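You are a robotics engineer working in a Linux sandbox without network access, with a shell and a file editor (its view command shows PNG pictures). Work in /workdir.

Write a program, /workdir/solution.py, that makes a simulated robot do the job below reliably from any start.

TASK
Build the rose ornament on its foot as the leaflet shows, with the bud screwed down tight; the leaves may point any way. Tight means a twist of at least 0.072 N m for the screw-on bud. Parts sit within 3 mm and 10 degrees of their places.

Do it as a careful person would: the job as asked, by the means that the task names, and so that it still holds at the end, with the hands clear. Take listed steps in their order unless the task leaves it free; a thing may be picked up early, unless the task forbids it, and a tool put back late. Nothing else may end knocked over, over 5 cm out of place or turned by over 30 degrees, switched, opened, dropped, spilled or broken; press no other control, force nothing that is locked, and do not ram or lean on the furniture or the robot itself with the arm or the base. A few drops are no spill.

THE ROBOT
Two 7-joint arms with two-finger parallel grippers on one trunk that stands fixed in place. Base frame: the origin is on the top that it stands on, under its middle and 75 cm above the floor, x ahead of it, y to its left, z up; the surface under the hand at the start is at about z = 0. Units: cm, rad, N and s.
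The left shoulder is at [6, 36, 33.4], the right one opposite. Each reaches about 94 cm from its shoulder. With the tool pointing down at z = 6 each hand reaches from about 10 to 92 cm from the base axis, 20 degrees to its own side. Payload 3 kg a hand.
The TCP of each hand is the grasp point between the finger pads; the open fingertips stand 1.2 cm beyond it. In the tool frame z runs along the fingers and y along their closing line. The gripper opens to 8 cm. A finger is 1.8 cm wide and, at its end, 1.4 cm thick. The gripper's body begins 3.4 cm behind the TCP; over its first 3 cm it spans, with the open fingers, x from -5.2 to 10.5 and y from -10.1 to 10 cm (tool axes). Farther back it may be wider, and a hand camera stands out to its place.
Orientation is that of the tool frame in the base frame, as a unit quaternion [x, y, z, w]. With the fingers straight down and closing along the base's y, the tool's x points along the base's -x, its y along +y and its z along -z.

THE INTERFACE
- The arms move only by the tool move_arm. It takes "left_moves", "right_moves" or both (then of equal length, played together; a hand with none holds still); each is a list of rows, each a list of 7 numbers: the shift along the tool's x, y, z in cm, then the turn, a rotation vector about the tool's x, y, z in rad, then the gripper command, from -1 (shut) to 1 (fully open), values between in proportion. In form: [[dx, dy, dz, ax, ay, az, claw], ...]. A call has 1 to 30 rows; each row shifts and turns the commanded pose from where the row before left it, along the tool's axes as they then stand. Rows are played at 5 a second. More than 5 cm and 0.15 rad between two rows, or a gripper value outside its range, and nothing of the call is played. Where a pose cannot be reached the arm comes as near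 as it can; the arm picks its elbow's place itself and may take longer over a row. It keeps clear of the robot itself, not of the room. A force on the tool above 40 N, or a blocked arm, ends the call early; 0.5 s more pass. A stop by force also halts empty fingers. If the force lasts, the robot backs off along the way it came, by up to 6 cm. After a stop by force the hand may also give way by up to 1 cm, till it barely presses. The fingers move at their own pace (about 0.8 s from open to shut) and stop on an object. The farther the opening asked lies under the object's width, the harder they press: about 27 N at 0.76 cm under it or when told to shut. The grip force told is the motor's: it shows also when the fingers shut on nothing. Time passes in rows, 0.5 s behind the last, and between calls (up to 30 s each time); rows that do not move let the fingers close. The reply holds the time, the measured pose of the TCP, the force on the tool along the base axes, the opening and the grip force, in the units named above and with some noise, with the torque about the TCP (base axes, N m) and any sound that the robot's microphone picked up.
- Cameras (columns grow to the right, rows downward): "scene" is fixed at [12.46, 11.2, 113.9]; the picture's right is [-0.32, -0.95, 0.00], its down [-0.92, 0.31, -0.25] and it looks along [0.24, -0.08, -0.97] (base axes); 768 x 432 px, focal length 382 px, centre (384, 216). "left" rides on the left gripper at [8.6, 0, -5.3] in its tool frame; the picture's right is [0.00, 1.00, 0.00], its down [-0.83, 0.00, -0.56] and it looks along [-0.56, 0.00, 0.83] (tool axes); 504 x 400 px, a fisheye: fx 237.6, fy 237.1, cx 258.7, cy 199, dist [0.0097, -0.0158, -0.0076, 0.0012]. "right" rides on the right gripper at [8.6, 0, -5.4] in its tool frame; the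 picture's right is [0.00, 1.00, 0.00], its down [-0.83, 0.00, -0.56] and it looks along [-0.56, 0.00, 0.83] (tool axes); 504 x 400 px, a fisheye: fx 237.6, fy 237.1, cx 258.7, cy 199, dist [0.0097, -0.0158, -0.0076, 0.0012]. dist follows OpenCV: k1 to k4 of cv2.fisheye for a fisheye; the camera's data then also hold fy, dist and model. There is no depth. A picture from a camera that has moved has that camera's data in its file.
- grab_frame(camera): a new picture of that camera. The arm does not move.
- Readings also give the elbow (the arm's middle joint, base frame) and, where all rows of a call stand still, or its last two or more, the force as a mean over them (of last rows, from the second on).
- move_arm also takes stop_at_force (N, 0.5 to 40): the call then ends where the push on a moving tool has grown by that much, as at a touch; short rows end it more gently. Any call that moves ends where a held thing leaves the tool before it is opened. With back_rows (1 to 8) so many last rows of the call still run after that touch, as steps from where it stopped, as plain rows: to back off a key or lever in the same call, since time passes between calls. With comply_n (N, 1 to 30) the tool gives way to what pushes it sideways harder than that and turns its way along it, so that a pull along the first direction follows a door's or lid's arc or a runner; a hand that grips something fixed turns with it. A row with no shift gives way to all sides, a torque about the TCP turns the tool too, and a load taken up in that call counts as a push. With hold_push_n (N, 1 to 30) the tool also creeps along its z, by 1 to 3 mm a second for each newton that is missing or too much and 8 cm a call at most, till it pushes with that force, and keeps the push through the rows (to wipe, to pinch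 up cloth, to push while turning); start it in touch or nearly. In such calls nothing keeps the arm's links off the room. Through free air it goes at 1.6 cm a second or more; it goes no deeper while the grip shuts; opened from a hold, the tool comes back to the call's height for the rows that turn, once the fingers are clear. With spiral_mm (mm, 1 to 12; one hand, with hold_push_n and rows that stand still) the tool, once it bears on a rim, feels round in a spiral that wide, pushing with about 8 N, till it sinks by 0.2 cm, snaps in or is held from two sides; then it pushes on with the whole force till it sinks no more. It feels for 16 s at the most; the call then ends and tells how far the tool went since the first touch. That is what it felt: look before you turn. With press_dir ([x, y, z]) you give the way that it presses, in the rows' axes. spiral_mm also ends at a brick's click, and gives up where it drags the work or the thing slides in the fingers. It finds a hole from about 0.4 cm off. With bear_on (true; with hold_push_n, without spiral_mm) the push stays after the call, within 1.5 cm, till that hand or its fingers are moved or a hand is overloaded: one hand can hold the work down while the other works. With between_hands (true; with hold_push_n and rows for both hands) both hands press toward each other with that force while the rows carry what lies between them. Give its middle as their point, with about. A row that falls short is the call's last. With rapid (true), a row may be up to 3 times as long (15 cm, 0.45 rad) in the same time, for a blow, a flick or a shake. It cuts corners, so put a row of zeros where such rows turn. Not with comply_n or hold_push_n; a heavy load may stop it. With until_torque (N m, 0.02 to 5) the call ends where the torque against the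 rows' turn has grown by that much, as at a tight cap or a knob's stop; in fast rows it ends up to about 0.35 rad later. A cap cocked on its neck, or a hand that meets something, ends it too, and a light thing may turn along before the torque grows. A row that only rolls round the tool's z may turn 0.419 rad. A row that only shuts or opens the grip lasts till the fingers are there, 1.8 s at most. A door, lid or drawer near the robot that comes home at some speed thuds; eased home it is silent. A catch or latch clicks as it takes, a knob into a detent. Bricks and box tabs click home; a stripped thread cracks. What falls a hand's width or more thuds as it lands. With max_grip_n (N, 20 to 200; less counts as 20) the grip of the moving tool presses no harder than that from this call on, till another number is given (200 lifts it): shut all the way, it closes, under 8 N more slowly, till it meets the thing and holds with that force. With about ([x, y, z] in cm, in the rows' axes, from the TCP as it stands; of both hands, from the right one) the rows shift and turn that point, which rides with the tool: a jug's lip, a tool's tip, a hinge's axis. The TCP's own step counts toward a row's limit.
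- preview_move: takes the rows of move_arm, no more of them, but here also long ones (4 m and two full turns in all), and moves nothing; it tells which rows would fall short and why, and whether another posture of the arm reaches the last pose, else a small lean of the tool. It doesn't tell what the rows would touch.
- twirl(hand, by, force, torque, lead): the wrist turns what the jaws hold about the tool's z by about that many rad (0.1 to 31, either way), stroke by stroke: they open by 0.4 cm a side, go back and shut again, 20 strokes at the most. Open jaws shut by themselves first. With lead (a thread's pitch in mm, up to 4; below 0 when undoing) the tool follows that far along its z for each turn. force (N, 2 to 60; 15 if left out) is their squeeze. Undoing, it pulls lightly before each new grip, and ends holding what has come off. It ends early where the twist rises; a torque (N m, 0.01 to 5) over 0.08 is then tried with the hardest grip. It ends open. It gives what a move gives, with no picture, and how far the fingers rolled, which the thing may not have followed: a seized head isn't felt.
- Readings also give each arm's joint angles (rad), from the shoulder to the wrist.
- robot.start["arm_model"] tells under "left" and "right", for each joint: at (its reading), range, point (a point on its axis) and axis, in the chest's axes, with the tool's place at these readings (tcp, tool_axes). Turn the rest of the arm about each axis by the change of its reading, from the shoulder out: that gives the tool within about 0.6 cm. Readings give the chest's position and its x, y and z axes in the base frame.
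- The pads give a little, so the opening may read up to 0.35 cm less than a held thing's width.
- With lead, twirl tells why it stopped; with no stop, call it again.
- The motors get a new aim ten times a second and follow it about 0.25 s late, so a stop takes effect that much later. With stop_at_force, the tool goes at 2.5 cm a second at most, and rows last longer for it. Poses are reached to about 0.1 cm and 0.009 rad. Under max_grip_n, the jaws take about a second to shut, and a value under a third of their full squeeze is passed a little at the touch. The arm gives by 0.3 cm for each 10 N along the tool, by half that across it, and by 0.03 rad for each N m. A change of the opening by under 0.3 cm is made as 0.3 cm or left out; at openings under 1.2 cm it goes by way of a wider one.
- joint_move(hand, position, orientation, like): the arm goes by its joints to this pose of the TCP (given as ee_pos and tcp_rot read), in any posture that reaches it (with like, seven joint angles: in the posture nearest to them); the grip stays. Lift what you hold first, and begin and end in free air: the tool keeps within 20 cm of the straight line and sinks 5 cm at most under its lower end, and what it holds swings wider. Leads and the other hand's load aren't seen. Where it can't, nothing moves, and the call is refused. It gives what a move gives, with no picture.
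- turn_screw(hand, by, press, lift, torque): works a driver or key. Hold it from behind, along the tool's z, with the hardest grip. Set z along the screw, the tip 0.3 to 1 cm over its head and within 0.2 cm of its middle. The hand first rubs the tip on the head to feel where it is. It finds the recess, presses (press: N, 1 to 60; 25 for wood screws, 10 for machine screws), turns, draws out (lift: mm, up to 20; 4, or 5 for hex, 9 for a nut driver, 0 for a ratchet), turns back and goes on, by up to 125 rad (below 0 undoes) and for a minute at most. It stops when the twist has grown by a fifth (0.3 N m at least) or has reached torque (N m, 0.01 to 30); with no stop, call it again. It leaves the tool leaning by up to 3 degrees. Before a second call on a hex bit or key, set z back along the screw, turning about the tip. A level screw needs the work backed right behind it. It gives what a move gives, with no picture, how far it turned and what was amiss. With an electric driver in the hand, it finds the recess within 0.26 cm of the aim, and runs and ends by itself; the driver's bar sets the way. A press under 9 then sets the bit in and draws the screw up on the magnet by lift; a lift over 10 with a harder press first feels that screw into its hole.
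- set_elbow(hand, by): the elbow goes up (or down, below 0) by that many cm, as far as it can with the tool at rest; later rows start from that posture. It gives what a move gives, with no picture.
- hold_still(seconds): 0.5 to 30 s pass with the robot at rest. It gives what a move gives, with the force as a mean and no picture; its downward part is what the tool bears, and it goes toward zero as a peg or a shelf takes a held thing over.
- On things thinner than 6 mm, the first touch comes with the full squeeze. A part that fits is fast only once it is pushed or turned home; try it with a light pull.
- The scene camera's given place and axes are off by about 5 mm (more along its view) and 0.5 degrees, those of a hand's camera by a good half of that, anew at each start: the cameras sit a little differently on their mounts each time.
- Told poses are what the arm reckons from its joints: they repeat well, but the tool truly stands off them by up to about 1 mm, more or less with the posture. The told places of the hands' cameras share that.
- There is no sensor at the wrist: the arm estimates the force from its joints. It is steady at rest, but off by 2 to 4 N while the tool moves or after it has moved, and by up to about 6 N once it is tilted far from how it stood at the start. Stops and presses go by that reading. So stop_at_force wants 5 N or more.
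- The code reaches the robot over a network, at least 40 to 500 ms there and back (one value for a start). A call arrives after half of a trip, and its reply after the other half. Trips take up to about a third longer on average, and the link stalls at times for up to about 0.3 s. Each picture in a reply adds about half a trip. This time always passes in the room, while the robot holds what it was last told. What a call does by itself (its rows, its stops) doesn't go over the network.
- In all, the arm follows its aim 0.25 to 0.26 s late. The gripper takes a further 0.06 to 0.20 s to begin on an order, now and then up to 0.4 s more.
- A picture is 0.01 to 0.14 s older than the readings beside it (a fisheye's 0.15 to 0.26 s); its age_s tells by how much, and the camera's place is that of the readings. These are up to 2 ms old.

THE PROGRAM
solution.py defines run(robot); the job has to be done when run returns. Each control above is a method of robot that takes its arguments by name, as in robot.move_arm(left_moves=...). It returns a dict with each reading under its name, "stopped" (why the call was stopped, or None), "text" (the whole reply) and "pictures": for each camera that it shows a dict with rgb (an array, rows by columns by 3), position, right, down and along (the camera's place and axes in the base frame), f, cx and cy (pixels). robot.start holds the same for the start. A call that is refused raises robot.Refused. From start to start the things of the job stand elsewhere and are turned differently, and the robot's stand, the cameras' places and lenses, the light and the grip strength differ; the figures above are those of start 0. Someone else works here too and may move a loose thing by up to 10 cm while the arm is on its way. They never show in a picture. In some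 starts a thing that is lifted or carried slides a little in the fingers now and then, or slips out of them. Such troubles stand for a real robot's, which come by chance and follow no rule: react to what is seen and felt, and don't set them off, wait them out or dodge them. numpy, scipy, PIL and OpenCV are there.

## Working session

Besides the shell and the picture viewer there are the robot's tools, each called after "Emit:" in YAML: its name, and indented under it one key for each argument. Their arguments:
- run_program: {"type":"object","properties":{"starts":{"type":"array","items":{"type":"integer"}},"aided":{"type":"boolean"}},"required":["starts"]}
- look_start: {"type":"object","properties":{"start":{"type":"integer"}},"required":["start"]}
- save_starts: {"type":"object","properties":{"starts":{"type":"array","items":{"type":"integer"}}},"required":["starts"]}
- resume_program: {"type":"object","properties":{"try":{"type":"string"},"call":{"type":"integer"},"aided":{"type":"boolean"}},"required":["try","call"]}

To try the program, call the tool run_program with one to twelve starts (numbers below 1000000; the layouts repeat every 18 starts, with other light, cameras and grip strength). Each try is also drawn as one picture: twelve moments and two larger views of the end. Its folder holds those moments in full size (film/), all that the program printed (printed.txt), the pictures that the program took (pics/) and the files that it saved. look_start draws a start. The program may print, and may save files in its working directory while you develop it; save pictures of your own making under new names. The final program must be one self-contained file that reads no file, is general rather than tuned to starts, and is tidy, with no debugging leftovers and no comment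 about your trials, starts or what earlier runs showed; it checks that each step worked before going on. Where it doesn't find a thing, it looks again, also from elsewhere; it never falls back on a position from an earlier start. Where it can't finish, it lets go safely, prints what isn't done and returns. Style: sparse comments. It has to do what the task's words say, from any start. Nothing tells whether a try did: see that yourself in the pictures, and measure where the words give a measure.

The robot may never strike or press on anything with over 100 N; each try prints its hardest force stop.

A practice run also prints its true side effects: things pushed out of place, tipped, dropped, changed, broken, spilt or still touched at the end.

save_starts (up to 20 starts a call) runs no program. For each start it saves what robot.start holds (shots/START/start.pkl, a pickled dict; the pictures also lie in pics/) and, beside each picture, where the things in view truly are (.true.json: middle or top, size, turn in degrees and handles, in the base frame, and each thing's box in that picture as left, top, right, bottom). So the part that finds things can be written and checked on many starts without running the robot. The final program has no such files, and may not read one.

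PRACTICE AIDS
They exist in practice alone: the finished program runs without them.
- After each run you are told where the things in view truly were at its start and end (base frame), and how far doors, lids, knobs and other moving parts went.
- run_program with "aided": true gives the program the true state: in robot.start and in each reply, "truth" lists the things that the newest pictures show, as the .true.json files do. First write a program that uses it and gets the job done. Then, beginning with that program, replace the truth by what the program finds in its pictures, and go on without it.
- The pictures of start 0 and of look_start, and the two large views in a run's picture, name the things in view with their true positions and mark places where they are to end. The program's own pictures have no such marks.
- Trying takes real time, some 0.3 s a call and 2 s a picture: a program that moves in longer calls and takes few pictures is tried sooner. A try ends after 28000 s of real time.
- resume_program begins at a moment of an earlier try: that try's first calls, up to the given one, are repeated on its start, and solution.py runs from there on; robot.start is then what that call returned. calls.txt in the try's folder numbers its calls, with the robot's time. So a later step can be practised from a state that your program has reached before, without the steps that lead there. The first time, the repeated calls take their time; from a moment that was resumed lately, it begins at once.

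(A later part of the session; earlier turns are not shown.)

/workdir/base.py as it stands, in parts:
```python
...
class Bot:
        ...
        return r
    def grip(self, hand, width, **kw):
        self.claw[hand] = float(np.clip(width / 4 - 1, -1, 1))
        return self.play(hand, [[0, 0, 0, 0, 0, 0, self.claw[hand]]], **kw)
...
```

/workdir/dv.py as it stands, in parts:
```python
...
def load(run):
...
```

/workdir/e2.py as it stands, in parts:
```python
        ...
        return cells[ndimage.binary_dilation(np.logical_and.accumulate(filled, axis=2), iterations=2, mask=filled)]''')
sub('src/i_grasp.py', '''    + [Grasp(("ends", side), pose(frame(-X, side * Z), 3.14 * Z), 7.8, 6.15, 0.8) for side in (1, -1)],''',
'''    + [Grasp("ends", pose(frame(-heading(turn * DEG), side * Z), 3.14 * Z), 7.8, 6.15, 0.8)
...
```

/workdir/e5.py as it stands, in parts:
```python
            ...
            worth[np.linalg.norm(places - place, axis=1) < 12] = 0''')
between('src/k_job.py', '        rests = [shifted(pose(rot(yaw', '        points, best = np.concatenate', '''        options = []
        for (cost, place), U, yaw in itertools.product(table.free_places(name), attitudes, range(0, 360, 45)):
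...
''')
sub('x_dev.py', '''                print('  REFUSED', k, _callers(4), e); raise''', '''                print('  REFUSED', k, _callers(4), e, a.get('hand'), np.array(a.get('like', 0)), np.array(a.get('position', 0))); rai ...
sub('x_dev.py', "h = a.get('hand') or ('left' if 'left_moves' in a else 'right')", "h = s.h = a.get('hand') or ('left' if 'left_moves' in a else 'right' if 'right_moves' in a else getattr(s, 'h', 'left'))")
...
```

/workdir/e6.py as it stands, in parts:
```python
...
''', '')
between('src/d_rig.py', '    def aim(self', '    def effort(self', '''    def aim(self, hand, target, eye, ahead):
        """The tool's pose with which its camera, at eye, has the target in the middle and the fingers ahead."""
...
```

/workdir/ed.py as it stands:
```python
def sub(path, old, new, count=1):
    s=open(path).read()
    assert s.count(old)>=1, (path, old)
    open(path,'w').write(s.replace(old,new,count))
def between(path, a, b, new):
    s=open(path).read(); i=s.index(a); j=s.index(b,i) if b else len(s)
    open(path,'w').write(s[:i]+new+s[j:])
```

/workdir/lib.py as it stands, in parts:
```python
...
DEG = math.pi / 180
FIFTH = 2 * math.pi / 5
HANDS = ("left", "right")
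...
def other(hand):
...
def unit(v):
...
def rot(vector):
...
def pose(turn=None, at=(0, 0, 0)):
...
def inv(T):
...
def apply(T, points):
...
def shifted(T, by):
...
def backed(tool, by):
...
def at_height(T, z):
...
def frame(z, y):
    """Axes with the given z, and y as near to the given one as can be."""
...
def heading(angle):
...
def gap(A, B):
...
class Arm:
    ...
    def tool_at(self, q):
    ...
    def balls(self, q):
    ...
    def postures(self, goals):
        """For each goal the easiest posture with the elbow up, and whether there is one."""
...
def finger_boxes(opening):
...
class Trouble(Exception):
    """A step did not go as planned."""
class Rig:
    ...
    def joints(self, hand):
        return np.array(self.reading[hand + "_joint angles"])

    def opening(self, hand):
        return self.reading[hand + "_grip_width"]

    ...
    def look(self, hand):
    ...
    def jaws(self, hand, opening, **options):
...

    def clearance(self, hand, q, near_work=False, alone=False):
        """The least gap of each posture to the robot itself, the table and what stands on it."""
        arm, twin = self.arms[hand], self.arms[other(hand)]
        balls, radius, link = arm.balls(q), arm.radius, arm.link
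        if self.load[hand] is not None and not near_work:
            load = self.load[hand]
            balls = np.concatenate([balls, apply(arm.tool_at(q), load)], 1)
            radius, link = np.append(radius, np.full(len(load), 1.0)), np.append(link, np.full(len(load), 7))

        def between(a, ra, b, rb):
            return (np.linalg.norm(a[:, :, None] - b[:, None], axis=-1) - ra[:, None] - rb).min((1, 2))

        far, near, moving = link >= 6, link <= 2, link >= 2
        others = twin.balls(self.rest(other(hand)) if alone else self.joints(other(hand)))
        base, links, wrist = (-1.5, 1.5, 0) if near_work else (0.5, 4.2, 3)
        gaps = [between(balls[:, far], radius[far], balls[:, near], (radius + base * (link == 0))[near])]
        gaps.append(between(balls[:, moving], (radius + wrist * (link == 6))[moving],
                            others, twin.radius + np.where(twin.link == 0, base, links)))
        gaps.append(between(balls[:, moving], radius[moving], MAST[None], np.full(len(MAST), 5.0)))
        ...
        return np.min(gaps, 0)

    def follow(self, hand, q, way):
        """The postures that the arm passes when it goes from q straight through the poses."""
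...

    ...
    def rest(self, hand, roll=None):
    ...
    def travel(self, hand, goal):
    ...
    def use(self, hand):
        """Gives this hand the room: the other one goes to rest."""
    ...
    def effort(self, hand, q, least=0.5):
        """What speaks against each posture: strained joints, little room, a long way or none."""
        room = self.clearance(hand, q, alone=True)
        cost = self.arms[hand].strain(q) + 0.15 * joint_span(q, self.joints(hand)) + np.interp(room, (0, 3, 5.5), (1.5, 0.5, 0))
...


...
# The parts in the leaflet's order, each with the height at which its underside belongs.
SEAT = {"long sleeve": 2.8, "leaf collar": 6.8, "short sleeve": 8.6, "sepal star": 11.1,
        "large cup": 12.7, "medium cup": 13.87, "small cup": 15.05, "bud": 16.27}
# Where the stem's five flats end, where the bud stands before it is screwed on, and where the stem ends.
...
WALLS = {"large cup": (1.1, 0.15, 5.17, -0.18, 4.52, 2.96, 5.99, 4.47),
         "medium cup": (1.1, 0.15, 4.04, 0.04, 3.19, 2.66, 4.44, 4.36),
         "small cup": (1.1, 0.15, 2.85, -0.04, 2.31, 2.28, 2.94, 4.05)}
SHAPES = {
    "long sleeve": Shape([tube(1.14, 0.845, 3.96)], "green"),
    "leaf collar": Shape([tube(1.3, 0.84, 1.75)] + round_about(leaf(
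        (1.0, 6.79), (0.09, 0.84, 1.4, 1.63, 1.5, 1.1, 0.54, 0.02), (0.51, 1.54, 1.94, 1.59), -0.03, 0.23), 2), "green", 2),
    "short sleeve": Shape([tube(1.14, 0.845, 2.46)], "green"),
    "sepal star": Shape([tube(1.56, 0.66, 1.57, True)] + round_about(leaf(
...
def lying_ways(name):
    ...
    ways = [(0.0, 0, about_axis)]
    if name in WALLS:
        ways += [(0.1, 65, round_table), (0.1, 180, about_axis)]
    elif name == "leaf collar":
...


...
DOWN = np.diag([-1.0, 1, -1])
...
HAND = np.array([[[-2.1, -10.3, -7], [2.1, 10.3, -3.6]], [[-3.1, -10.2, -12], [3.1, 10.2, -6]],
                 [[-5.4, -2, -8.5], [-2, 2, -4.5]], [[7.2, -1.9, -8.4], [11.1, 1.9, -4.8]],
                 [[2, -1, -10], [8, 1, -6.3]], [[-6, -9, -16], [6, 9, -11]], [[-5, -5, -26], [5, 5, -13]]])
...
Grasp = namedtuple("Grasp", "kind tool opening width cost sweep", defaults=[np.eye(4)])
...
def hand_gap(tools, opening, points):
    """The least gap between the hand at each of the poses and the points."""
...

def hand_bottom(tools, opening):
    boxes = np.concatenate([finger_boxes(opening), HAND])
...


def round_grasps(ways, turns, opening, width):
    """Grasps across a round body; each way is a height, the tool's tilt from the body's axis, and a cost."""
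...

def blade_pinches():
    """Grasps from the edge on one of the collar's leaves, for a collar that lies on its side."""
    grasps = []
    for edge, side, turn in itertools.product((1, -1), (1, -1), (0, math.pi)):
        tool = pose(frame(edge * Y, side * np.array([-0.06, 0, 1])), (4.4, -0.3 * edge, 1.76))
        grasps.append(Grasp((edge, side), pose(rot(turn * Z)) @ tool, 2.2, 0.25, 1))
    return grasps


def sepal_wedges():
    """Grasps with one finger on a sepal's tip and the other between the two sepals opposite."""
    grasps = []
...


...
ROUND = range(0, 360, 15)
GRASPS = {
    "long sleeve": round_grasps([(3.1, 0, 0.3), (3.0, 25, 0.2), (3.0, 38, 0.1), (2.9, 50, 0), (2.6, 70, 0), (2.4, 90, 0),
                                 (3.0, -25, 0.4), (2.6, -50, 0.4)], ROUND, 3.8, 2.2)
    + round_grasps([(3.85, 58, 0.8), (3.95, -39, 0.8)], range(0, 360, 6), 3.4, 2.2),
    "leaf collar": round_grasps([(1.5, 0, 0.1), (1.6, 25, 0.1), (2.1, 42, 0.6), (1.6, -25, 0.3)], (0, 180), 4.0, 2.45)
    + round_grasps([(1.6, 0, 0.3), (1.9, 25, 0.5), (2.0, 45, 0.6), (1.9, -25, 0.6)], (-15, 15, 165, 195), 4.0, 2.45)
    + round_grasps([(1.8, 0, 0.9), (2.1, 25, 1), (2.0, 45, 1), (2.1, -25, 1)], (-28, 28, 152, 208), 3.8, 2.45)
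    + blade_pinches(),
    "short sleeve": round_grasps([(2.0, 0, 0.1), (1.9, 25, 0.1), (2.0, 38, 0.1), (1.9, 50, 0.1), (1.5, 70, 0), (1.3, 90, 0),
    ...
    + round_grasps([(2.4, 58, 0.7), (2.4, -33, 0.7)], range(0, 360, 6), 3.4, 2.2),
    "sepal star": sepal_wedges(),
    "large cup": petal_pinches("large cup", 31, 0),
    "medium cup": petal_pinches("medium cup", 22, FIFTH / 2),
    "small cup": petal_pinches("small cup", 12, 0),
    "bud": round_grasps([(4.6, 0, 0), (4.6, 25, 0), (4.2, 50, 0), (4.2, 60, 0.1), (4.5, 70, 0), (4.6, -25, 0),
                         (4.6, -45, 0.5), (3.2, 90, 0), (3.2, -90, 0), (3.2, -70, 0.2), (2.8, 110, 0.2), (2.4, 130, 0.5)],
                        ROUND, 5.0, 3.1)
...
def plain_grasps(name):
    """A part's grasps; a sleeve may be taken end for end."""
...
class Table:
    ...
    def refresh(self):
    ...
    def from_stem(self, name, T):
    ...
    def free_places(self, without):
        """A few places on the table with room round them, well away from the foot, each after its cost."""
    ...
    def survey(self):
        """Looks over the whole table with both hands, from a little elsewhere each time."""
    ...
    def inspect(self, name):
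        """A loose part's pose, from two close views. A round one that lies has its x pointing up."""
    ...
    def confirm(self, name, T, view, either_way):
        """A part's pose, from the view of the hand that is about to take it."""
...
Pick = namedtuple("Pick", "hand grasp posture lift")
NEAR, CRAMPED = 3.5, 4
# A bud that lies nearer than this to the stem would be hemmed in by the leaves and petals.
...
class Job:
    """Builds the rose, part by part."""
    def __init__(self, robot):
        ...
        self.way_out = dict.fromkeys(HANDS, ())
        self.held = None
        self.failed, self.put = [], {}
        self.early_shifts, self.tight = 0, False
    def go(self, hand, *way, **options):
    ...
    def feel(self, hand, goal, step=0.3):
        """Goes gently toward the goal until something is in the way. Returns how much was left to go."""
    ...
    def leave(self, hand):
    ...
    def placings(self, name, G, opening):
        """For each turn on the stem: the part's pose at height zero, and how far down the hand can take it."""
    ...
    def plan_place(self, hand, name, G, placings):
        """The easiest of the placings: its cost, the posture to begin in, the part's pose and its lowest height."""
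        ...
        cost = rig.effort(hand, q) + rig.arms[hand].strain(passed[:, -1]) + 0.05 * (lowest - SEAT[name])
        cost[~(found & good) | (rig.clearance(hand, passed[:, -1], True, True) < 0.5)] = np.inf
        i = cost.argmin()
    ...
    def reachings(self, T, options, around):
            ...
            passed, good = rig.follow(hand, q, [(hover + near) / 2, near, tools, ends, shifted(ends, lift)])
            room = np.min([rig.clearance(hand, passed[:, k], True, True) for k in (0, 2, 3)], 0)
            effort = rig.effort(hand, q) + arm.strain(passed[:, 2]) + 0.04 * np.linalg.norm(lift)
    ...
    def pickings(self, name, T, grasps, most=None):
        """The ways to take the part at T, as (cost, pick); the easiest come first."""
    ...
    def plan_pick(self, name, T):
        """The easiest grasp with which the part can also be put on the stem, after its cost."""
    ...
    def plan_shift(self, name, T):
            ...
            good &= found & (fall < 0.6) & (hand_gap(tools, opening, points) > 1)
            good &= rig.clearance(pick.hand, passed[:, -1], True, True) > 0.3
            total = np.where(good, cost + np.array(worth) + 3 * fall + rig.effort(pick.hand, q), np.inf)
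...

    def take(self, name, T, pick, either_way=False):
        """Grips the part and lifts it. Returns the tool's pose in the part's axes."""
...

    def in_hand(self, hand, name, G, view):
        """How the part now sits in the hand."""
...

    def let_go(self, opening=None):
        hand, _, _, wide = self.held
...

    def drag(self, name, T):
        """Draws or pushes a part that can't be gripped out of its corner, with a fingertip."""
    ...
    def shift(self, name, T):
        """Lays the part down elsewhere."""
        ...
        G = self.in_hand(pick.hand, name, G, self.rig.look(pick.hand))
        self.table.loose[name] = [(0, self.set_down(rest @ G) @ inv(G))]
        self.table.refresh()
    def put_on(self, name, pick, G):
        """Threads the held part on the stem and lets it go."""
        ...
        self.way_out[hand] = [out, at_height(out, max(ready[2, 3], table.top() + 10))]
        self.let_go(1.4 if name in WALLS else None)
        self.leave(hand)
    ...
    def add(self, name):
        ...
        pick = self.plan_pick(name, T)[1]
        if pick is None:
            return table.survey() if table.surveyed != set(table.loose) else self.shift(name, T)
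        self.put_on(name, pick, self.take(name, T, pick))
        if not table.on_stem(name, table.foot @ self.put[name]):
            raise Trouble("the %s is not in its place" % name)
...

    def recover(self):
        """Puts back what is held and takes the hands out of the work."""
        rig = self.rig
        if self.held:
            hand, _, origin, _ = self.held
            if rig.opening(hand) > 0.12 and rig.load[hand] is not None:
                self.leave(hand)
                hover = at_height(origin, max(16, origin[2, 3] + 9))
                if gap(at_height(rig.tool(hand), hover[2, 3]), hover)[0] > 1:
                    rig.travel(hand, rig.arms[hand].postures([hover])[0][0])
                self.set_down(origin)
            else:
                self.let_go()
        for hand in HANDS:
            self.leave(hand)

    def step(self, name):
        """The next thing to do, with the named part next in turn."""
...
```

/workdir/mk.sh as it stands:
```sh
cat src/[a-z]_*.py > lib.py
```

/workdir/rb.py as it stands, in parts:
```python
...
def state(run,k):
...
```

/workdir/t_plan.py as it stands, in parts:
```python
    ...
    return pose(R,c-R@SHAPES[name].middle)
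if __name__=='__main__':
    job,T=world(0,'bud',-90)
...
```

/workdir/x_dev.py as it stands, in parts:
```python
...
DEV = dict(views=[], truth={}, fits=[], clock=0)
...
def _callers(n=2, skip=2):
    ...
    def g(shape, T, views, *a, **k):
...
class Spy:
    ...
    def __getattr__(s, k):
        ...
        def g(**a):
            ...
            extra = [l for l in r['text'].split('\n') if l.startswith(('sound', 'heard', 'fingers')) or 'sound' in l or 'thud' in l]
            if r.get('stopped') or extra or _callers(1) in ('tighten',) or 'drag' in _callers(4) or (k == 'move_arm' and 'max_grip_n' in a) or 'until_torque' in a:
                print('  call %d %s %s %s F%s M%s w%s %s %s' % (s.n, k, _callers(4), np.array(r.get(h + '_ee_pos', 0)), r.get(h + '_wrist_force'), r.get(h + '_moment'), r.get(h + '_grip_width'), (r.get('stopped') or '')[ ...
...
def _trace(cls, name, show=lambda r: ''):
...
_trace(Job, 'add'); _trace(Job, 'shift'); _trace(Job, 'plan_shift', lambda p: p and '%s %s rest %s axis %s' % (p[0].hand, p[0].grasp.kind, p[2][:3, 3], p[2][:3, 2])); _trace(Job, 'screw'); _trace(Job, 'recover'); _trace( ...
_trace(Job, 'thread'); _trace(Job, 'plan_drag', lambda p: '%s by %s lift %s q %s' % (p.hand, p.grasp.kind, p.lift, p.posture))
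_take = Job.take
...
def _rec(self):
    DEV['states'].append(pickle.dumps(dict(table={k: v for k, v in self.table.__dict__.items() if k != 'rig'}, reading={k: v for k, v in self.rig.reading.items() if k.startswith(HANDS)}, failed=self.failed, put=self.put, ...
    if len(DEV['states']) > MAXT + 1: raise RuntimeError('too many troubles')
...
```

```bash
cd /workdir; cp -r src src_033; cat > e40.py <<'EOF'
from ed import *
# rig: explicit posture of the other arm
p='src/d_rig.py'
sub(p,'''    def clearance(self, hand, q, near_work=False, alone=False):
        """The least gap of each posture to the robot itself, the table and what stands on it."""''','''    def clearance(self, hand, q, beside=None, near_work=False):
        """The least gap of each posture to the table, what stands on it, and the robot with its other arm beside."""''')
sub(p,"twin.balls(self.rest(other(hand)) if alone else self.joints(other(hand)))","twin.balls(self.joints(other(hand)) if beside is None else beside)")
sub(p,'''    def follow(self, hand, q, way):''','''    def working_room(self, hand, q):
        return self.clearance(hand, q, self.rest(other(hand)), near_work=True)

    def follow(self, hand, q, way):''')
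sub(p,"self.clearance(hand, q, alone=True)","self.clearance(hand, q, self.rest(other(hand)))")
p='src/i_grasp.py'
sub(p,'''def hand_bottom(''','''def hand_points(opening):
    boxes = np.concatenate([finger_boxes(opening), HAND])
    return np.concatenate([np.stack(np.meshgrid(*np.linspace(*box, 12).T), -1).reshape(-1, 3) for box in boxes])


def hand_bottom(''')
between(p,'def blade_pinches','def sepal_wedges','''def blade_pinches():
    """Grasps from the edge on one of the collar's leaves."""
    grasps = []
    for edge, side, turn, swing in itertools.product((1, -1), (1, -1), (0, math.pi), (0, 50)):
        z = heading(edge * (90 + swing) * DEG)
        tool = pose(frame(z, side * np.array([-0.06, 0, 1])), (4.4, 0, 1.76) - 0.3 * z * [0, 1, 0])
        grasps.append(Grasp((edge, side, swing), pose(rot(turn * Z)) @ tool, 2.2, 0.25, 1 + swing / 50))
    return grasps


''')
sub(p,'''    + blade_pinches(),''','''    + round_grasps([(0.2, 180, 0.2), (0.1, 155, 0), (0.1, -155, 0.2)], (-15, 0, 15, 165, 180, 195), 4.0, 2.45)
    + blade_pinches(),''')
sub(p,'''    "sepal star": sepal_wedges(),''','''    "sepal star": sepal_wedges() + round_grasps([(-0.45, 180, 0), (-0.55, 155, 0.5)], ROUND, 4.6, 3.0),''')
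sub(p,'''22, FIFTH / 2),''','''22, FIFTH / 2) + round_grasps([(0.8, 180, 0), (0.6, 155, 0.5)], ROUND, 8.0, 7.2),''')
sub(p,'''"small cup", 12, 0),''','''"small cup", 12, 0) + round_grasps([(1.2, 180, 0), (1.0, 155, 0.3)], ROUND, 7.2, 5.2),''')
p='src/k_job.py'
s=open(p).read()
s=s.replace("rig.clearance(hand, passed[:, -1], True, True)","rig.working_room(hand, passed[:, -1])").replace("rig.clearance(hand, passed[:, k], True, True)","rig.working_room(hand, passed[:, k])").replace("rig.clearance(pick.hand, passed[:, -1], True, True)","rig.working_room(pick.hand, passed[:, -1])")
assert 'True, True' not in s
open(p,'w').write(s)
sub(p,'''NEAR, CRAMPED''','''# Where a hand can put back what it holds, and how far it opens to let go.
Hold = namedtuple("Hold", "origin opening")
NEAR, CRAMPED''')
sub(p,"        self.held = None\n","        self.held = dict.fromkeys(HANDS)\n")
between(p,'    def take(self','    def in_hand','''    def plan_handover(self, name, giver, G):
        """The giving arm's posture and the other hand's pick, for a meeting over a free place."""
        rig, taker, rng = self.rig, other(giver), np.random.default_rng(0)
        points = apply(G, hand_points(rig.opening(giver) + 1.5))
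        grasps = [grasp for grasp in GRASPS[name] if hand_gap(backed(grasp.tool, NEAR), grasp.opening, points) > 0.8
                  and hand_gap(grasp.tool, grasp.opening, points) > 0.6]
        places = [place for _, place in self.table.free_places(name)] + [self.held[giver].origin[:3, 3] * [1, 1, 0]]
        options = []
        for grasp, turn in zip(itertools.cycle(grasps), rot(math.pi * unit(rng.normal(size=(6000, 3))) * rng.random((6000, 1)) ** 0.3)):
            T = pose(turn, places[rng.integers(len(places))] + rng.uniform(16, 34) * Z)
            tools = T @ G, T @ grasp.tool
            if all(U[2, 2] < 0.3 and U[:3, 2] @ unit(T[:3, 3] - rig.arms[hand].shoulder) > 0.1 for hand, U in zip((giver, taker), tools)):
                options.append((grasp, *tools))
        best, costs = (np.inf,), {}
        if options:
            grasps, giving, taking = (np.array(column, object if k == 0 else float) for k, column in enumerate(zip(*options)))
        return best

    def grip(self, name, T, pick, either_way=False):
        """Closes the fingers on the part. Returns the tool's pose in the part's axes."""
        rig, hand, grasp, cloud = self.rig, pick.hand, pick.grasp, SHAPES[name].cloud
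        rig.travel(hand, pick.posture)
        rig.jaws(hand, grasp.opening)
        self.way_out[hand] = [rig.tool(hand)]
        if self.feel(hand, backed(T @ grasp.tool, NEAR), 0.5) > 0.5:
            self.failed.append(T @ grasp.tool)
            raise Trouble("something is in the way to the %s" % name)
        T = self.table.confirm(name, T, rig.look(hand), either_way)
        goal = T @ grasp.tool
        self.failed.append(goal)
        self.way_out[hand] = [backed(goal, NEAR), *self.way_out[hand]]
        self.go(hand, backed(goal, NEAR - 0.5))
        if self.feel(hand, goal) > 0.7:
            raise Trouble("the fingers can't get round the %s" % name)
        self.held[hand] = Hold(rig.tool(hand), grasp.opening)
        if abs(rig.jaws(hand, 0, max_grip_n=20) - grasp.width) > 0.6 or rig.reading["stopped"]:
            raise Trouble("the fingers missed the %s" % name)
        G = inv(T @ grasp.sweep) @ rig.tool(hand)
        rig.load[hand] = apply(inv(G), cloud[::1 + len(cloud) // 60])
        return G

    def take(self, name, T, pick, either_way=False):
        """Grips the part and lifts it. Returns the tool's pose in the part's axes."""
        rig, table, hand = self.rig, self.table, pick.hand
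        rig.use(hand)
        G, tool = self.grip(name, T, pick, either_way), rig.tool(hand)
        del table.loose[name]
        table.refresh()
        away = table.from_stem(name, T)
        far = np.linalg.norm(away)
        lifted = shifted(tool, 1.5 * Z + max(0, 7.5 + SHAPES[name].radius - far) * (far > 3) * unit(away))
        self.way_out[hand] = [shifted(lifted, pick.lift)]
        self.go(hand, shifted(tool, 1.5 * Z), lifted, step=0.5)
        self.go(hand, self.way_out[hand].pop(), step=2)
        self.failed.pop()
        return self.in_hand(hand, name, G, rig.look(hand))

    def hand_over(self, name, giver, G):
        """Passes a part that is held by its underside to the other hand. Returns that hand's pick and how it holds it."""
        rig = self.rig
        q, pick = self.plan_handover(name, giver, G)
        rig.travel(giver, q)
        G = self.in_hand(giver, name, G, rig.look(giver))
        G = self.grip(name, rig.tool(giver) @ inv(G), pick)
        origin = pose(frame(-Z, Y), self.held[giver].origin[:3, 3])
        origin[2, 3] -= apply(origin, rig.load[pick.hand])[:, 2].min()
        self.held[pick.hand] = Hold(origin, pick.grasp.opening)
        self.way_out = {giver: [backed(rig.tool(giver), APART)], pick.hand: ()}
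        self.let_go(giver)
        self.leave(giver)
        rig.use(pick.hand)
        return pick, self.in_hand(pick.hand, name, G, rig.look(pick.hand))

''')
between(p,'    def plan_handover','    def grip','''    def plan_handover(self, name, giver, G):
        """The giving arm's posture and the other hand's pick, for a meeting over a free place."""
        rig, taker, rng = self.rig, other(giver), np.random.default_rng(0)
        points = apply(G, hand_points(rig.opening(giver) + 1.5))
        places = np.array([place for _, place in self.table.free_places(name)] + [self.held[giver].origin[:3, 3]])
        meetings = np.array([pose(turn, places[rng.integers(len(places))] * [1, 1, 0] + rng.uniform(16, 34) * Z)
                             for turn in Rotation.from_quat(rng.normal(size=(3000, 4))).as_matrix()])

        def handy(hand, tools):
            outward = unit(tools[:, :3, 3] - rig.arms[hand].shoulder)
            return (tools[:, 2, 2] < 0.3) & ((tools[:, :3, 2] * outward).sum(1) > 0)

        meetings = meetings[handy(giver, meetings @ G)]
        giving, found = rig.arms[giver].postures(meetings @ G)
        costs = np.where(found, rig.effort(giver, giving) + 0.05 * meetings[:, 2, 3], np.inf)
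        best = (np.inf,)
        for grasp in GRASPS[name]:
            room = hand_gap(np.array([grasp.tool, backed(grasp.tool, NEAR)]), grasp.opening, points).min()
            easiest = [i for i in costs.argsort() if room > 0.6 and handy(taker, meetings[[i]] @ grasp.tool)[0]][:40]
            if not easiest:
                continue
            tools = meetings[easiest] @ grasp.tool
            q, found = rig.arms[taker].postures(backed(tools, APART))
            passed, good = rig.follow(taker, q, [backed(tools, APART / 2), tools])
            good &= found & (rig.clearance(taker, q, giving[easiest]) > 0) & (rig.working_room(taker, passed[:, -1]) > 1)
            total = np.where(good, costs[easiest] + rig.effort(taker, q) + grasp.cost + 1 / room, np.inf)
            i = total.argmin()
            if total[i] < best[0]:
                placing = self.plan_place(taker, name, grasp.tool, self.placings(name, grasp.tool, grasp.opening))[0]
                best = min(best, (total[i] + placing, giving[easiest[i]], Pick(taker, grasp, q[i], None)), key=first)
        if not np.isfinite(best[0]):
            raise Trouble("the %s can't be passed to the other hand" % name)
        return best[1:]

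''')
sub(p,"NEAR, CRAMPED = 3.5, 4","NEAR, APART, CRAMPED = 3.5, 12, 4")
between(p,'    def let_go','    def drag','''    def let_go(self, hand, opening=None):
        self.rig.jaws(hand, opening or self.held[hand].opening)
        self.held[hand] = self.rig.load[hand] = None

    def set_down(self, hand, goal):
        """Lowers what is held to where the tool's goal has it rest, lets go and draws back."""
        self.way_out[hand] = [self.rig.tool(hand)]
        self.go(hand, shifted(goal, 2.5 * Z), step=1.5)
        self.feel(hand, goal)
        tool = self.rig.tool(hand)
        self.way_out[hand] = [backed(tool, NEAR), at_height(backed(tool, NEAR), 16)]
        self.let_go(hand)
        self.leave(hand)
        return tool

''')
sub(p,"self.set_down(rest @ G)","self.set_down(pick.hand, rest @ G)")
sub(p,"self.let_go(1.4 if","self.let_go(hand, 1.4 if")
sub(p,'''        if pick is None:
            return table.survey() if table.surveyed != set(table.loose) else self.shift(name, T)
        self.put_on(name, pick, self.take(name, T, pick))
''','''        if pick:
            G = self.take(name, T, pick)
        elif T[2, 2] < -0.5 and (picks := self.pickings(name, T, plain_grasps(name))):
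            pick = picks[0][1]
            pick, G = self.hand_over(name, pick.hand, self.take(name, T, pick))
        else:
            return table.survey() if table.surveyed != set(table.loose) else self.shift(name, T)
        self.put_on(name, pick, G)
''')
between(p,'    def recover','    def step','''    def recover(self):
        """Puts back what is held and takes the hands out of the work."""
        rig = self.rig
        for hand in HANDS:
            if self.held[hand] and (rig.opening(hand) < 0.12 or rig.load[hand] is None):
                self.let_go(hand)
            self.leave(hand)
        for hand, hold in self.held.items():
            if hold:
                rig.use(hand)
                hover = at_height(hold.origin, max(16, hold.origin[2, 3] + 9))
                if max(gap(at_height(rig.tool(hand), hover[2, 3]), hover)) > 0.5:
                    rig.travel(hand, rig.arms[hand].postures([hover])[0][0])
                self.set_down(hand, hold.origin)

''')
sub(p,'''        if self.held:
            hand = self.held[0]
            self.feel(hand, at_height(self.rig.tool(hand), 1.5), 0.5)
            self.let_go()
''','''        for hand in filter(self.held.get, HANDS):
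            self.feel(hand, at_height(self.rig.tool(hand), 1.5), 0.5)
            self.let_go(hand)
''')
EOF
python3 e40.py; ./mk.sh; grep -n "self.held\|let_go" lib.py
cat > t70.py <<'EOF'
from rb import *
from t_plan import *
import time
from multiprocessing import Pool
def one(a):
    name,tilt,seed=a
    job=state('033_start94',2); job.held=dict.fromkeys(HANDS); job.rig.load=dict.fromkeys(HANDS); t=job.table
    for h in HANDS: job.rig.reading[h+'_joint angles']=list(job.rig.rest(h,0))
    t.built={n:pose(None,SEAT[n]*Z) for n in list(SEAT)[:list(SEAT).index(name)]}
    rng=np.random.default_rng(seed); sh=SHAPES[name]
    T=pose(rot(rng.uniform(0,6.3)*Z)@rot(tilt*DEG*X)@rot(rng.uniform(0,6.3)*Z*(sh.fold==5)),[rng.uniform(30,42),rng.choice([-1,1])*rng.uniform(18,28),0]); T[2,3]-=apply(T,sh.points)[:,2].min()
    t.loose={name:[(0,T)]}; t.refresh(); t0=time.time()
    c,p=job.plan_pick(name,T)
    out='%s %d %s direct %s'%(name,tilt,T[:3,3],p and (p.hand,p.grasp.kind,round(c,1)))
    if p: return out
    P=job.pickings(name,T,plain_grasps(name))
    if not P: return out+' no pick'
    p=P[0][1]; out+=' pick %s %s %.1f'%(p.hand,p.grasp.kind,P[0][0])
    del t.loose[name]; t.refresh()
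    job.held[p.hand]=Hold(T@p.grasp.tool,p.grasp.opening); job.rig.reading[p.hand+'_grip_width']=p.grasp.width
    try:
        q,k=job.plan_handover(name,p.hand,p.grasp.tool); U=job.rig.arms[p.hand].tool_at(q)[0]; W=job.rig.arms[k.hand].tool_at(k.posture)[0]
        out+='\n    at %s z %s q %s\n    taker %s z %s q %s'%(U[:3,3],U[:3,2],q,k.grasp.kind,W[:3,2],k.posture)
    except Trouble as e: out+=str(e)
    return out+' %.0fs'%(time.time()-t0)
if __name__=='__main__':
    with Pool(2) as P:
        for r in P.imap(one,[(n,t,s) for n,t in [('leaf collar',180),('sepal star',180),('medium cup',180),('small cup',180),('bud',180),('large cup',65),('medium cup',70),('small cup',80)] for s in (0,1)]): print(r)
EOF
export OMP_NUM_THREADS=1; python3 t70.py
```

```text
1477:        self.held = dict.fromkeys(HANDS)
1678:        places = np.array([place for _, place in self.table.free_places(name)] + [self.held[giver].origin[:3, 3]])
1724:        self.held[hand] = Hold(rig.tool(hand), grasp.opening)
1754:        origin = pose(frame(-Z, Y), self.held[giver].origin[:3, 3])
1756:        self.held[pick.hand] = Hold(origin, pick.grasp.opening)
1758:        self.let_go(giver)
1770:    def let_go(self, hand, opening=None):
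1771:        self.rig.jaws(hand, opening or self.held[hand].opening)
1772:        self.held[hand] = self.rig.load[hand] = None
1781:        self.let_go(hand)
1832:        self.let_go(hand, 1.4 if name in WALLS else None)
1942:            if self.held[hand] and (rig.opening(hand) < 0.12 or rig.load[hand] is None):
1943:                self.let_go(hand)
1945:        for hand, hold in self.held.items():
1995:        for hand in filter(self.held.get, HANDS):
1997:            self.let_go(hand)
leaf collar 180 [ 30.49 -26.13   1.98] direct None pick right (0.1, 155) 0.7
    at [ 30.48 -26.06  24.38] z [-0.32  0.86 -0.39] q [-0.24 -0.32 -0.    2.84  0.86  1.56 -3.08]
    taker (-1, -1, 0) z [-0.61 -0.59 -0.53] q [ 0.81  0.18  0.01  2.03  1.12  1.24 -3.17] 8s
leaf collar 180 [31.73 21.12  1.98] direct None pick left (0.1, 155) 0.6
    at [31.76 21.22 25.08] z [0.64 0.77 0.02] q [ 1.23 -0.01  0.    2.75 -1.07  1.79  1.25]
    taker (1, 1, 0) z [-0.22  0.06 -0.97] q [0.98 0.38 0.   1.48 0.22 1.36 1.12] 6s
sepal star 180 [ 30.49 -26.13   1.57] direct None pick left (-0.45, 180) 0.7
    at [ 42.2  -43.62  32.52] z [-0.45 -0.85 -0.27] q [ 0.96  0.95  0.09  0.96  1.39  0.97 -2.32]
    taker (1, 0) z [0.45 0.85 0.27] q [-1.16  0.26  0.    2.4   1.07  2.12 -1.09] 9s
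sepal star 180 [31.73 21.12  1.57] direct None pick right (-0.45, 180) 1.0
    at [31.74 20.68 32.7 ] z [-0.01  0.98 -0.2 ] q [ 1.06  0.05  0.    2.28  2.3   0.72 -1.39]
    taker (1, 0) z [ 0.01 -0.98  0.2 ] q [-0.75 -0.05 -0.    2.78  0.95  2.04 -0.17] 7s
medium cup 180 [ 30.49 -26.13   4.43] direct None pick left (0.8, 180) 0.6
    at [ 30.16 -26.85  28.67] z [-0.41 -0.9   0.14] q [ 0.96  0.43  0.    2.06  2.09  1.38 -1.16]
    taker (-1, 0) z [ 0.14  0.9  -0.41] q [-0.89 -0.6  -0.03  2.71  0.76  1.91 -3.16] 11s
medium cup 180 [31.73 21.12  4.43] direct None pick right (0.8, 180) 0.9
    at [31.52 21.77 24.91] z [-0.26  0.82 -0.51] q [ 1.05  0.23  0.01  2.16  1.68  0.69 -2.29]
    taker (-1, 0) z [ 0.14 -0.97  0.19] q [-0.9   0.14 -0.    2.73  0.87  1.94 -0.97] 8s
small cup 180 [ 30.49 -26.13   4.09] direct None pick left (1.2, 180) 0.6
    at [ 41.47 -45.02  32.07] z [-0.45 -0.85 -0.27] q [ 0.97  1.01  0.1   0.87  1.35  0.95 -2.54]
    taker (1, 0) z [0.56 0.82 0.1 ] q [-1.3   0.03 -0.    2.5   1.02  2.04 -1.61] 10s
small cup 180 [31.73 21.12  4.09] direct None pick right (1.0, 155) 0.8
    at [31.46 22.07 20.72] z [-0.33  0.77 -0.55] q [1.04 0.33 0.   2.11 1.61 0.74 1.18]
    taker (-1, 0) z [ 0.09 -0.99  0.07] q [-0.79  0.2  -0.    2.69  0.89  1.81 -0.26] 8s
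bud 180 [ 30.49 -26.13   6.3 ] direct None no pick
bud 180 [31.73 21.12  6.3 ] direct None no pick
large cup 65 [ 30.49 -26.13   3.59] direct ('left', (1, 0), np.float64(1.1))
large cup 65 [31.73 21.12  3.65] direct ('left', (-1, 0), np.float64(1.2))
medium cup 70 [ 30.49 -26.13   2.76] direct ('right', (-1, -18), np.float64(2.7))
medium cup 70 [31.73 21.12  2.84] direct ('left', (-1, 18), np.float64(2.0))
small cup 80 [ 30.49 -26.13   2.35] direct ('right', (-1, -18), np.float64(3.6))
small cup 80 [31.73 21.12  2.31] direct None no pick
```

```bash
cd /workdir; cat > e41.py <<'EOF'
from ed import *
sub('src/i_grasp.py',"(2.4, 130, 0.5)],","(2.4, 130, 0.5),\n                         (1.4, 180, 0.5)],")
sub('src/i_grasp.py',"(1.4, 180, 0.5)],\n                        ROUND, 5.0, 3.1)","(1.4, 180, 0.5)], ROUND, 5.0, 3.1)")
sub('src/k_job.py',"        if name in WALLS:\n            return seats","        if name in WALLS and opening < 2:\n            return seats")
EOF
python3 e41.py; ./mk.sh
cat > x_flip.py <<'EOF'

FLIP = ['leaf collar', 'sepal star', 'medium cup', 'small cup']
_step = Job.step
def _pass(job, name, hand, G, want):
    all_, pp = GRASPS[name], Job.plan_place
    GRASPS[name] = [g for g in all_ if want(g)]; Job.plan_place = lambda *a: (0,)
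    try: return job.hand_over(name, hand, G)
    finally: GRASPS[name] = all_; Job.plan_place = pp
def _flip(job, name):
    t, rig = job.table, job.rig
    T = t.inspect(name); p = job.plan_pick(name, T)[1]
    G = job.take(name, T, p)
    if name == 'leaf collar': p, G = _pass(job, name, p.hand, G, lambda g: g.width < 1)
    p, G = _pass(job, name, p.hand, G, lambda g: g.kind[1] == 180)
    best = (np.inf,)
    for c, place in t.free_places(name):
        tools = np.array([pose(rot(y * Z) @ DOWN, place + 15 * Z) for y in np.arange(0, 6.2, 0.5)])
        q, f = rig.arms[p.hand].postures(tools); cost = np.where(f, rig.effort(p.hand, q) + c, np.inf); i = cost.argmin()
        best = min(best, (cost[i], q[i], tools[i]), key=first)
    rig.travel(p.hand, best[1]); G = job.in_hand(p.hand, name, G, rig.look(p.hand))
    goal = best[2].copy(); goal[2, 3] -= apply(goal @ inv(G), SHAPES[name].points)[:, 2].min()
    t.loose[name] = [(0, job.set_down(p.hand, goal) @ inv(G))]; t.refresh()
def step(self, name):
    while FLIP:
        n = FLIP.pop(0); print('FLIP', n); _flip(self, n)
        if not FLIP: print('FLIPPED call', DEV['calls']); self.table.survey()
    return _step(self, name)
Job.step = step
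EOF
python3 - <<'EOF'
from ed import *
sub('x_dev.py',"_trace(Job, 'thread');","_trace(Job, 'thread'); _trace(Job, 'plan_handover', lambda p: 'q %s taker %s %s' % (p[0], p[1].grasp.kind, p[1].posture));")
sub('x_dev.py',"'drag' in _callers(4) or","'drag' in _callers(4) or 'hand_over' in _callers(6) or")
EOF
cat lib.py x_dev.py x_flip.py > solution.py; python3 -c "import solution"
```

```text
(no output)
```

Emit:
run_program:
  starts: [0]
  aided: true

```text
start 0: the program ran to its end; ended at 104 s after 61 calls; force stops 0; side effects: rose leaves is still touched; picture: runs/034_start0/film.png
truly, at the start (base frame, cm): ornament foot middle [21.7, -1.9, 8.7], turned 71.0 degrees; long stem sleeve middle [20.0, 24.7, 2.9], turned -90.0 degrees; leaf collar middle [35.8, -14.5, 1.9], turned 8.0 degrees; short stem sleeve middle [31.1, -22.7, 2.2], turned -177.0 degrees; sepal star middle [22.1, 13.6, 1.7], turned -12.0 degrees; large petal cup middle [35.8, 38.7, 3.2], turned -127.0 degrees; medium petal cup middle [35.7, -36.6, 3.1], turned -112.0 degrees; small petal cup middle [33.4, 17.1, 2.9], turned -123.0 degrees; screw-on bud middle [21.5, -15.1, 2.5], turned 1.0 degrees; glue nozzle middle [48.0, -34.5, 16.9], turned to 120.0 degrees (shut 0.0, open 120.0); glue bottle collar middle [48.0, -34.5, 15.0], turned -128.0 degrees; bird house ornament middle [50.9, -60.7, 13.8], turned -144.0 degrees; glue bottle middle [48.0, -34.5, 7.8], turned -128.0 degrees; oval sign middle [50.0, -59.5, 9.1], turned -144.0 degrees; orange middle [64.7, -52.6, 10.6], turned -41.0 degrees; orange middle [67.4, -59.1, 16.4], turned -90.0 degrees
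truly, at the end (base frame, cm): ornament foot middle [21.7, -1.9, 8.7], turned 71.0 degrees; long stem sleeve middle [20.0, 24.7, 2.9], turned -90.0 degrees; leaf collar middle [35.8, -14.6, 13.4], turned 8.0 degrees; short stem sleeve middle [31.1, -22.7, 2.2], turned -177.0 degrees; sepal star middle [22.1, 13.6, 1.7], turned -12.0 degrees; large petal cup middle [35.8, 38.7, 3.2], turned -127.0 degrees; medium petal cup middle [35.7, -36.6, 3.1], turned -112.0 degrees; small petal cup middle [33.4, 17.1, 2.9], turned -123.0 degrees; screw-on bud middle [21.5, -15.1, 2.5], turned 1.0 degrees; parts board middle [26.8, -27.7, 0.5], turned -93.0 degrees; paper bud middle [52.0, -16.9, 0.4], its own corners [[50.4, -15.8, 0.5], [50.2, -17.2, 0.5], [53.5, -17.5, 0.2], [53.6, -17.1, 0.2]], 100% lying open; narrow three-petal cone middle [42.9, 1.4, 2.7], its own corners [[40.3, 4.3, 0.2], [41.7, -2.4, 0.2], [45.4, -1.4, 0.2], [46.0, 4.1, 0.1]], 67% lying open; wide two-petal cone middle [49.6, -3.6, 1.1], its own corners [[46.6, -2.8, 2.3], [48.6, -6.3, 0.1], [49.7, -7.0, 1.5], [51.4, -2.1, 0.4]], 47% lying open; one-petal cone middle [54.1, -10.0, 0.6], its own corners [[52.4, -8.9, 1.3], [52.3, -11.1, 1.1], [55.7, -10.3, 0.2], [55.7, -9.9, 0.2]], 84% lying open; glue bottle collar middle [48.0, -34.5, 15.0], turned -128.0 degrees; glue nozzle middle [48.0, -34.5, 16.9], turned to 120.0 degrees (shut 0.0, open 120.0)
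truly, parts that move: glue nozzle turns from 0 (shut) to 120 (open) degrees: 120 at the start, 120 to 120 on the way, 120 at the end; thirty second key slides from 0 (shut) to 2 (open) mm: -0 at the start, -0 to -0 on the way, -0 at the end; sixty second key slides from 0 (shut) to 2 (open) mm: -0 at the start, -0 to -0 on the way, -0 at the end
```

```bash
cd /workdir; tail -32 runs/034_start0/log.txt | cut -c1-220
```

```text
recover []  t=2 call 2 cpu 1
survey []  t=2 call 2 cpu 1
   fit#0 fit_ornament<find_foot foot v[5, 4, 0, 1] 0.76 moved 0.44/0.0 err [-0.06 -0.07  0.  ] tilt 0/0 dyaw -17
   fit#1 fit_ornament<measure_foot foot v[8, 9, 10] 0.83 moved 0.14/0.0 err [ 0.02  0.05 -0.  ] tilt 0/0 dyaw -17
   fit#2 fit_ornament<measure_foot foot v[8, 9, 10] 0.88 moved 0.03/0.0 err [ 0.    0.02 -0.  ] tilt 0/0 dyaw -1
FLIP leaf collar
   fit#3 best_rest<inspect leaf collar v[11, 12] 0.93 moved 0.14/0.1 err [-0.   -0.01 -0.01] tilt 0/0
   fit#4 best_rest<inspect leaf collar v[11, 12] 0.34 moved 0.62/10.7 err [-0.37 -0.   -0.01] tilt 180/0
take leaf collar: right kind (1.5, 0) sweep 0.0/0.00 lift [ 0.   0.  10.1] q [ 0.62 -0.2  -0.    2.83 -0.    0.52  0.5 ]
   fit#5 confirm<grip leaf collar v[13] 0.92 moved 0.03/0.1 err [-0.01 -0.04 -0.01] tilt 0/0
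  call 57 move_arm play<jaws<grip<take [ 35.82 -14.5    2.44] F[-0.6, 1.7, -0.4] M[-0.1, -0.23, 0.19] w2.45  []
plan_handover ['leaf collar', 'right']  t=0 call 61 cpu 23
Trouble: the leaf collar can't be passed to the other hand
Traceback (most recent call last):
  File "solution.py", line 2097, in run
    _run(Spy(robot))
    ~~~~^^^^^^^^^^^^
  File "solution.py", line 2005, in run
    Job(robot).run()
    ~~~~~~~~~~~~~~^^
  File "solution.py", line 1977, in run
    self.recover()
    ~~~~~~~~~~~~^^
  File "solution.py", line 2089, in _rec
    DEV['states'].append(pickle.dumps(dict(table={k: v for k, v in self.table.__dict__.items() if k != 'rig'}, reading={k: v for k, v in self.rig.reading.items() if k.startswith(HANDS)}, failed=self.failed, put=self.put,
                         ~~~~~~~~~~~~^^^^^^^^^^^^^^^^^^^^^^^^^^^^^^^^^^^^^^^^^^^^^^^^^^^^^^^^^^^^^^^^^^^^^^^^^^^^^^^^^^^^^^^^^^^^^^^^^^^^^^^^^^^^^^^^^^^^^^^^^^^^^^^^^^^^^^^^^^^^^^^^^^^^^^^^^^^^^^^^^^^^^^^^^^^^^^^^^^^^^^^
_pickle.PicklingError: Can't pickle <class '<run_path>.Hold'>: import of module '<run_path>' failed
END t=0 cpu 25 {'foot': ([21.7, -1.9, 8.7], 71.0, 0, 0.0), 'long sleeve': ([20.0, 24.7, 2.9], -90.0, 0, 0.9), 'leaf collar': ([35.8, -14.6, 13.4], 8.0, 0, 12.4), 'short sleeve': ([31.1, -22.7, 2.2], -177.0, 0, 0.9), 'sep
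```

```bash
cd /workdir; python3 - <<'EOF'
from ed import *
sub('x_dev.py',"held=self.held,","held={h: x and tuple(x) for h, x in self.held.items()},")
EOF
cat > t71.py <<'EOF'
from lib import *
np.set_printoptions(precision=2, suppress=True, linewidth=200)
for name in ['leaf collar','sepal star','medium cup','small cup']:
    seen=set()
    for g in GRASPS[name]:
        if g.tool[2,2]<0.5 and g.kind!=(1.5,0): continue
        if name!='leaf collar' and g.kind in seen: continue
        seen.add(g.kind)
        pts=apply(g.tool,hand_points(g.width+1.5))
        r={}
        for k in GRASPS[name]:
            if k.tool[2,2]>0.5 and g.tool[2,2]>0.5: continue
            room=hand_gap(np.array([k.tool,backed(k.tool,NEAR)]),k.opening,pts).min()
            if room>0.3: r[k.kind]=max(r.get(k.kind,0),round(float(room),1))
        print(name,g.kind,g.tool[:3,1],r)
EOF
python3 t71.py
```

```text
leaf collar (1.5, 0) [0. 1. 0.] {(1, 1, 50): 0.5, (1, -1, 50): 0.5, (-1, 1, 50): 0.5, (-1, -1, 50): 0.5}
leaf collar (1.5, 0) [-0. -1.  0.] {(1, 1, 50): 0.5, (1, -1, 50): 0.5, (-1, 1, 50): 0.5, (-1, -1, 50): 0.5}
leaf collar (0.2, 180) [0.26 0.97 0.  ] {(1, 1, 0): 0.6, (1, 1, 50): 1.7, (1, -1, 0): 0.5, (1, -1, 50): 1.7, (-1, 1, 50): 2.2, (-1, -1, 50): 2.2}
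leaf collar (0.2, 180) [0. 1. 0.] {(1, 1, 50): 1.7, (1, -1, 50): 1.7, (-1, 1, 50): 1.7, (-1, -1, 50): 1.7}
leaf collar (0.2, 180) [-0.26  0.97  0.  ] {(1, 1, 50): 2.2, (1, -1, 50): 2.2, (-1, 1, 0): 0.5, (-1, 1, 50): 1.7, (-1, -1, 0): 0.6, (-1, -1, 50): 1.7}
leaf collar (0.2, 180) [-0.26 -0.97  0.  ] {(1, 1, 0): 0.6, (1, 1, 50): 1.7, (1, -1, 0): 0.5, (1, -1, 50): 1.7, (-1, 1, 50): 2.2, (-1, -1, 50): 2.2}
leaf collar (0.2, 180) [-0. -1.  0.] {(1, 1, 50): 1.7, (1, -1, 50): 1.7, (-1, 1, 50): 1.7, (-1, -1, 50): 1.7}
leaf collar (0.2, 180) [ 0.26 -0.97  0.  ] {(1, 1, 50): 2.2, (1, -1, 50): 2.2, (-1, 1, 0): 0.5, (-1, 1, 50): 1.7, (-1, -1, 0): 0.6, (-1, -1, 50): 1.7}
leaf collar (0.1, 155) [0.26 0.97 0.  ] {(1, 1, 0): 1.5, (1, 1, 50): 1.9, (1, -1, 0): 0.8, (1, -1, 50): 1.9, (-1, 1, 50): 1.9, (-1, -1, 50): 1.9}
leaf collar (0.1, 155) [0. 1. 0.] {(1, 1, 0): 1.0, (1, 1, 50): 2.5, (1, -1, 0): 0.6, (1, -1, 50): 2.5, (-1, 1, 0): 0.6, (-1, 1, 50): 2.5, (-1, -1, 0): 1.0, (-1, -1, 50): 2.5}
leaf collar (0.1, 155) [-0.26  0.97  0.  ] {(1, 1, 50): 1.9, (1, -1, 50): 1.9, (-1, 1, 0): 0.8, (-1, 1, 50): 1.9, (-1, -1, 0): 1.5, (-1, -1, 50): 1.9}
leaf collar (0.1, 155) [-0.26 -0.97  0.  ] {(1, 1, 0): 1.5, (1, 1, 50): 1.9, (1, -1, 0): 0.8, (1, -1, 50): 1.9, (-1, 1, 50): 1.9, (-1, -1, 50): 1.9}
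leaf collar (0.1, 155) [-0. -1.  0.] {(1, 1, 0): 1.0, (1, 1, 50): 2.5, (1, -1, 0): 0.6, (1, -1, 50): 2.5, (-1, 1, 0): 0.6, (-1, 1, 50): 2.5, (-1, -1, 0): 1.0, (-1, -1, 50): 2.5}
leaf collar (0.1, 155) [ 0.26 -0.97  0.  ] {(1, 1, 50): 1.9, (1, -1, 50): 1.9, (-1, 1, 0): 0.8, (-1, 1, 50): 1.9, (-1, -1, 0): 1.5, (-1, -1, 50): 1.9}
leaf collar (0.1, -155) [0.26 0.97 0.  ] {(1, 1, 0): 0.6, (1, 1, 50): 0.3, (1, -1, 0): 0.6, (1, -1, 50): 0.3, (-1, 1, 50): 1.8, (-1, -1, 50): 1.8}
leaf collar (0.1, -155) [0. 1. 0.] {(1, 1, 0): 1.0, (1, 1, 50): 0.6, (1, -1, 0): 0.6, (1, -1, 50): 0.6, (-1, 1, 0): 0.6, (-1, 1, 50): 0.6, (-1, -1, 0): 1.0, (-1, -1, 50): 0.6}
leaf collar (0.1, -155) [-0.26  0.97  0.  ] {(1, 1, 50): 1.8, (1, -1, 50): 1.8, (-1, 1, 0): 0.6, (-1, 1, 50): 0.3, (-1, -1, 0): 0.6, (-1, -1, 50): 0.3}
leaf collar (0.1, -155) [-0.26 -0.97  0.  ] {(1, 1, 0): 0.6, (1, 1, 50): 0.3, (1, -1, 0): 0.6, (1, -1, 50): 0.3, (-1, 1, 50): 1.8, (-1, -1, 50): 1.8}
leaf collar (0.1, -155) [-0. -1.  0.] {(1, 1, 0): 1.0, (1, 1, 50): 0.6, (1, -1, 0): 0.6, (1, -1, 50): 0.6, (-1, 1, 0): 0.6, (-1, 1, 50): 0.6, (-1, -1, 0): 1.0, (-1, -1, 50): 0.6}
leaf collar (0.1, -155) [ 0.26 -0.97  0.  ] {(1, 1, 50): 1.8, (1, -1, 50): 1.8, (-1, 1, 0): 0.6, (-1, 1, 50): 0.3, (-1, -1, 0): 0.6, (-1, -1, 50): 0.3}
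sepal star (-0.45, 180) [0. 1. 0.] {(1, 0): 2.8, (1, 20): 2.6, (1, -20): 2.6, (-1, 0): 2.8, (-1, 20): 2.6, (-1, -20): 2.6}
sepal star (-0.55, 155) [0. 1. 0.] {(1, 0): 2.9, (1, 20): 2.9, (1, -20): 2.9, (-1, 0): 2.9, (-1, 20): 2.9, (-1, -20): 2.9}
medium cup (0.8, 180) [0. 1. 0.] {(1, 0): 3.0, (1, 18): 3.0, (1, -18): 3.0, (-1, 0): 3.0, (-1, 18): 3.0, (-1, -18): 3.0}
medium cup (0.6, 155) [0. 1. 0.] {(1, 0): 3.0, (1, 18): 3.0, (1, -18): 3.0, (-1, 0): 3.0, (-1, 18): 3.0, (-1, -18): 3.0}
small cup (1.2, 180) [0. 1. 0.] {(1, 0): 2.6, (1, 18): 2.6, (1, -18): 2.6, (-1, 0): 2.6, (-1, 18): 2.6, (-1, -18): 2.6}
small cup (1.0, 155) [0. 1. 0.] {(1, 0): 2.6, (1, 18): 2.6, (1, -18): 2.6, (-1, 0): 2.6, (-1, 18): 2.6, (-1, -18): 2.6}
```

```bash
cd /workdir; python3 - <<'EOF'
from ed import *
sub('src/i_grasp.py',", (0.1, -155, 0.2)]","]")
sub('x_flip.py',"T = t.inspect(name); p = job.plan_pick(name, T)[1]","T = t.inspect(name); p = job.plan_pick(name, T)[1] if name != 'leaf collar' else job.pickings(name, T, [g for g in GRASPS[name] if g.kind == (1.6, 25)])[0][1]")
EOF
./mk.sh; cat lib.py x_dev.py x_flip.py > solution.py; python3 -c "import solution"
```

```text
(no output)
```

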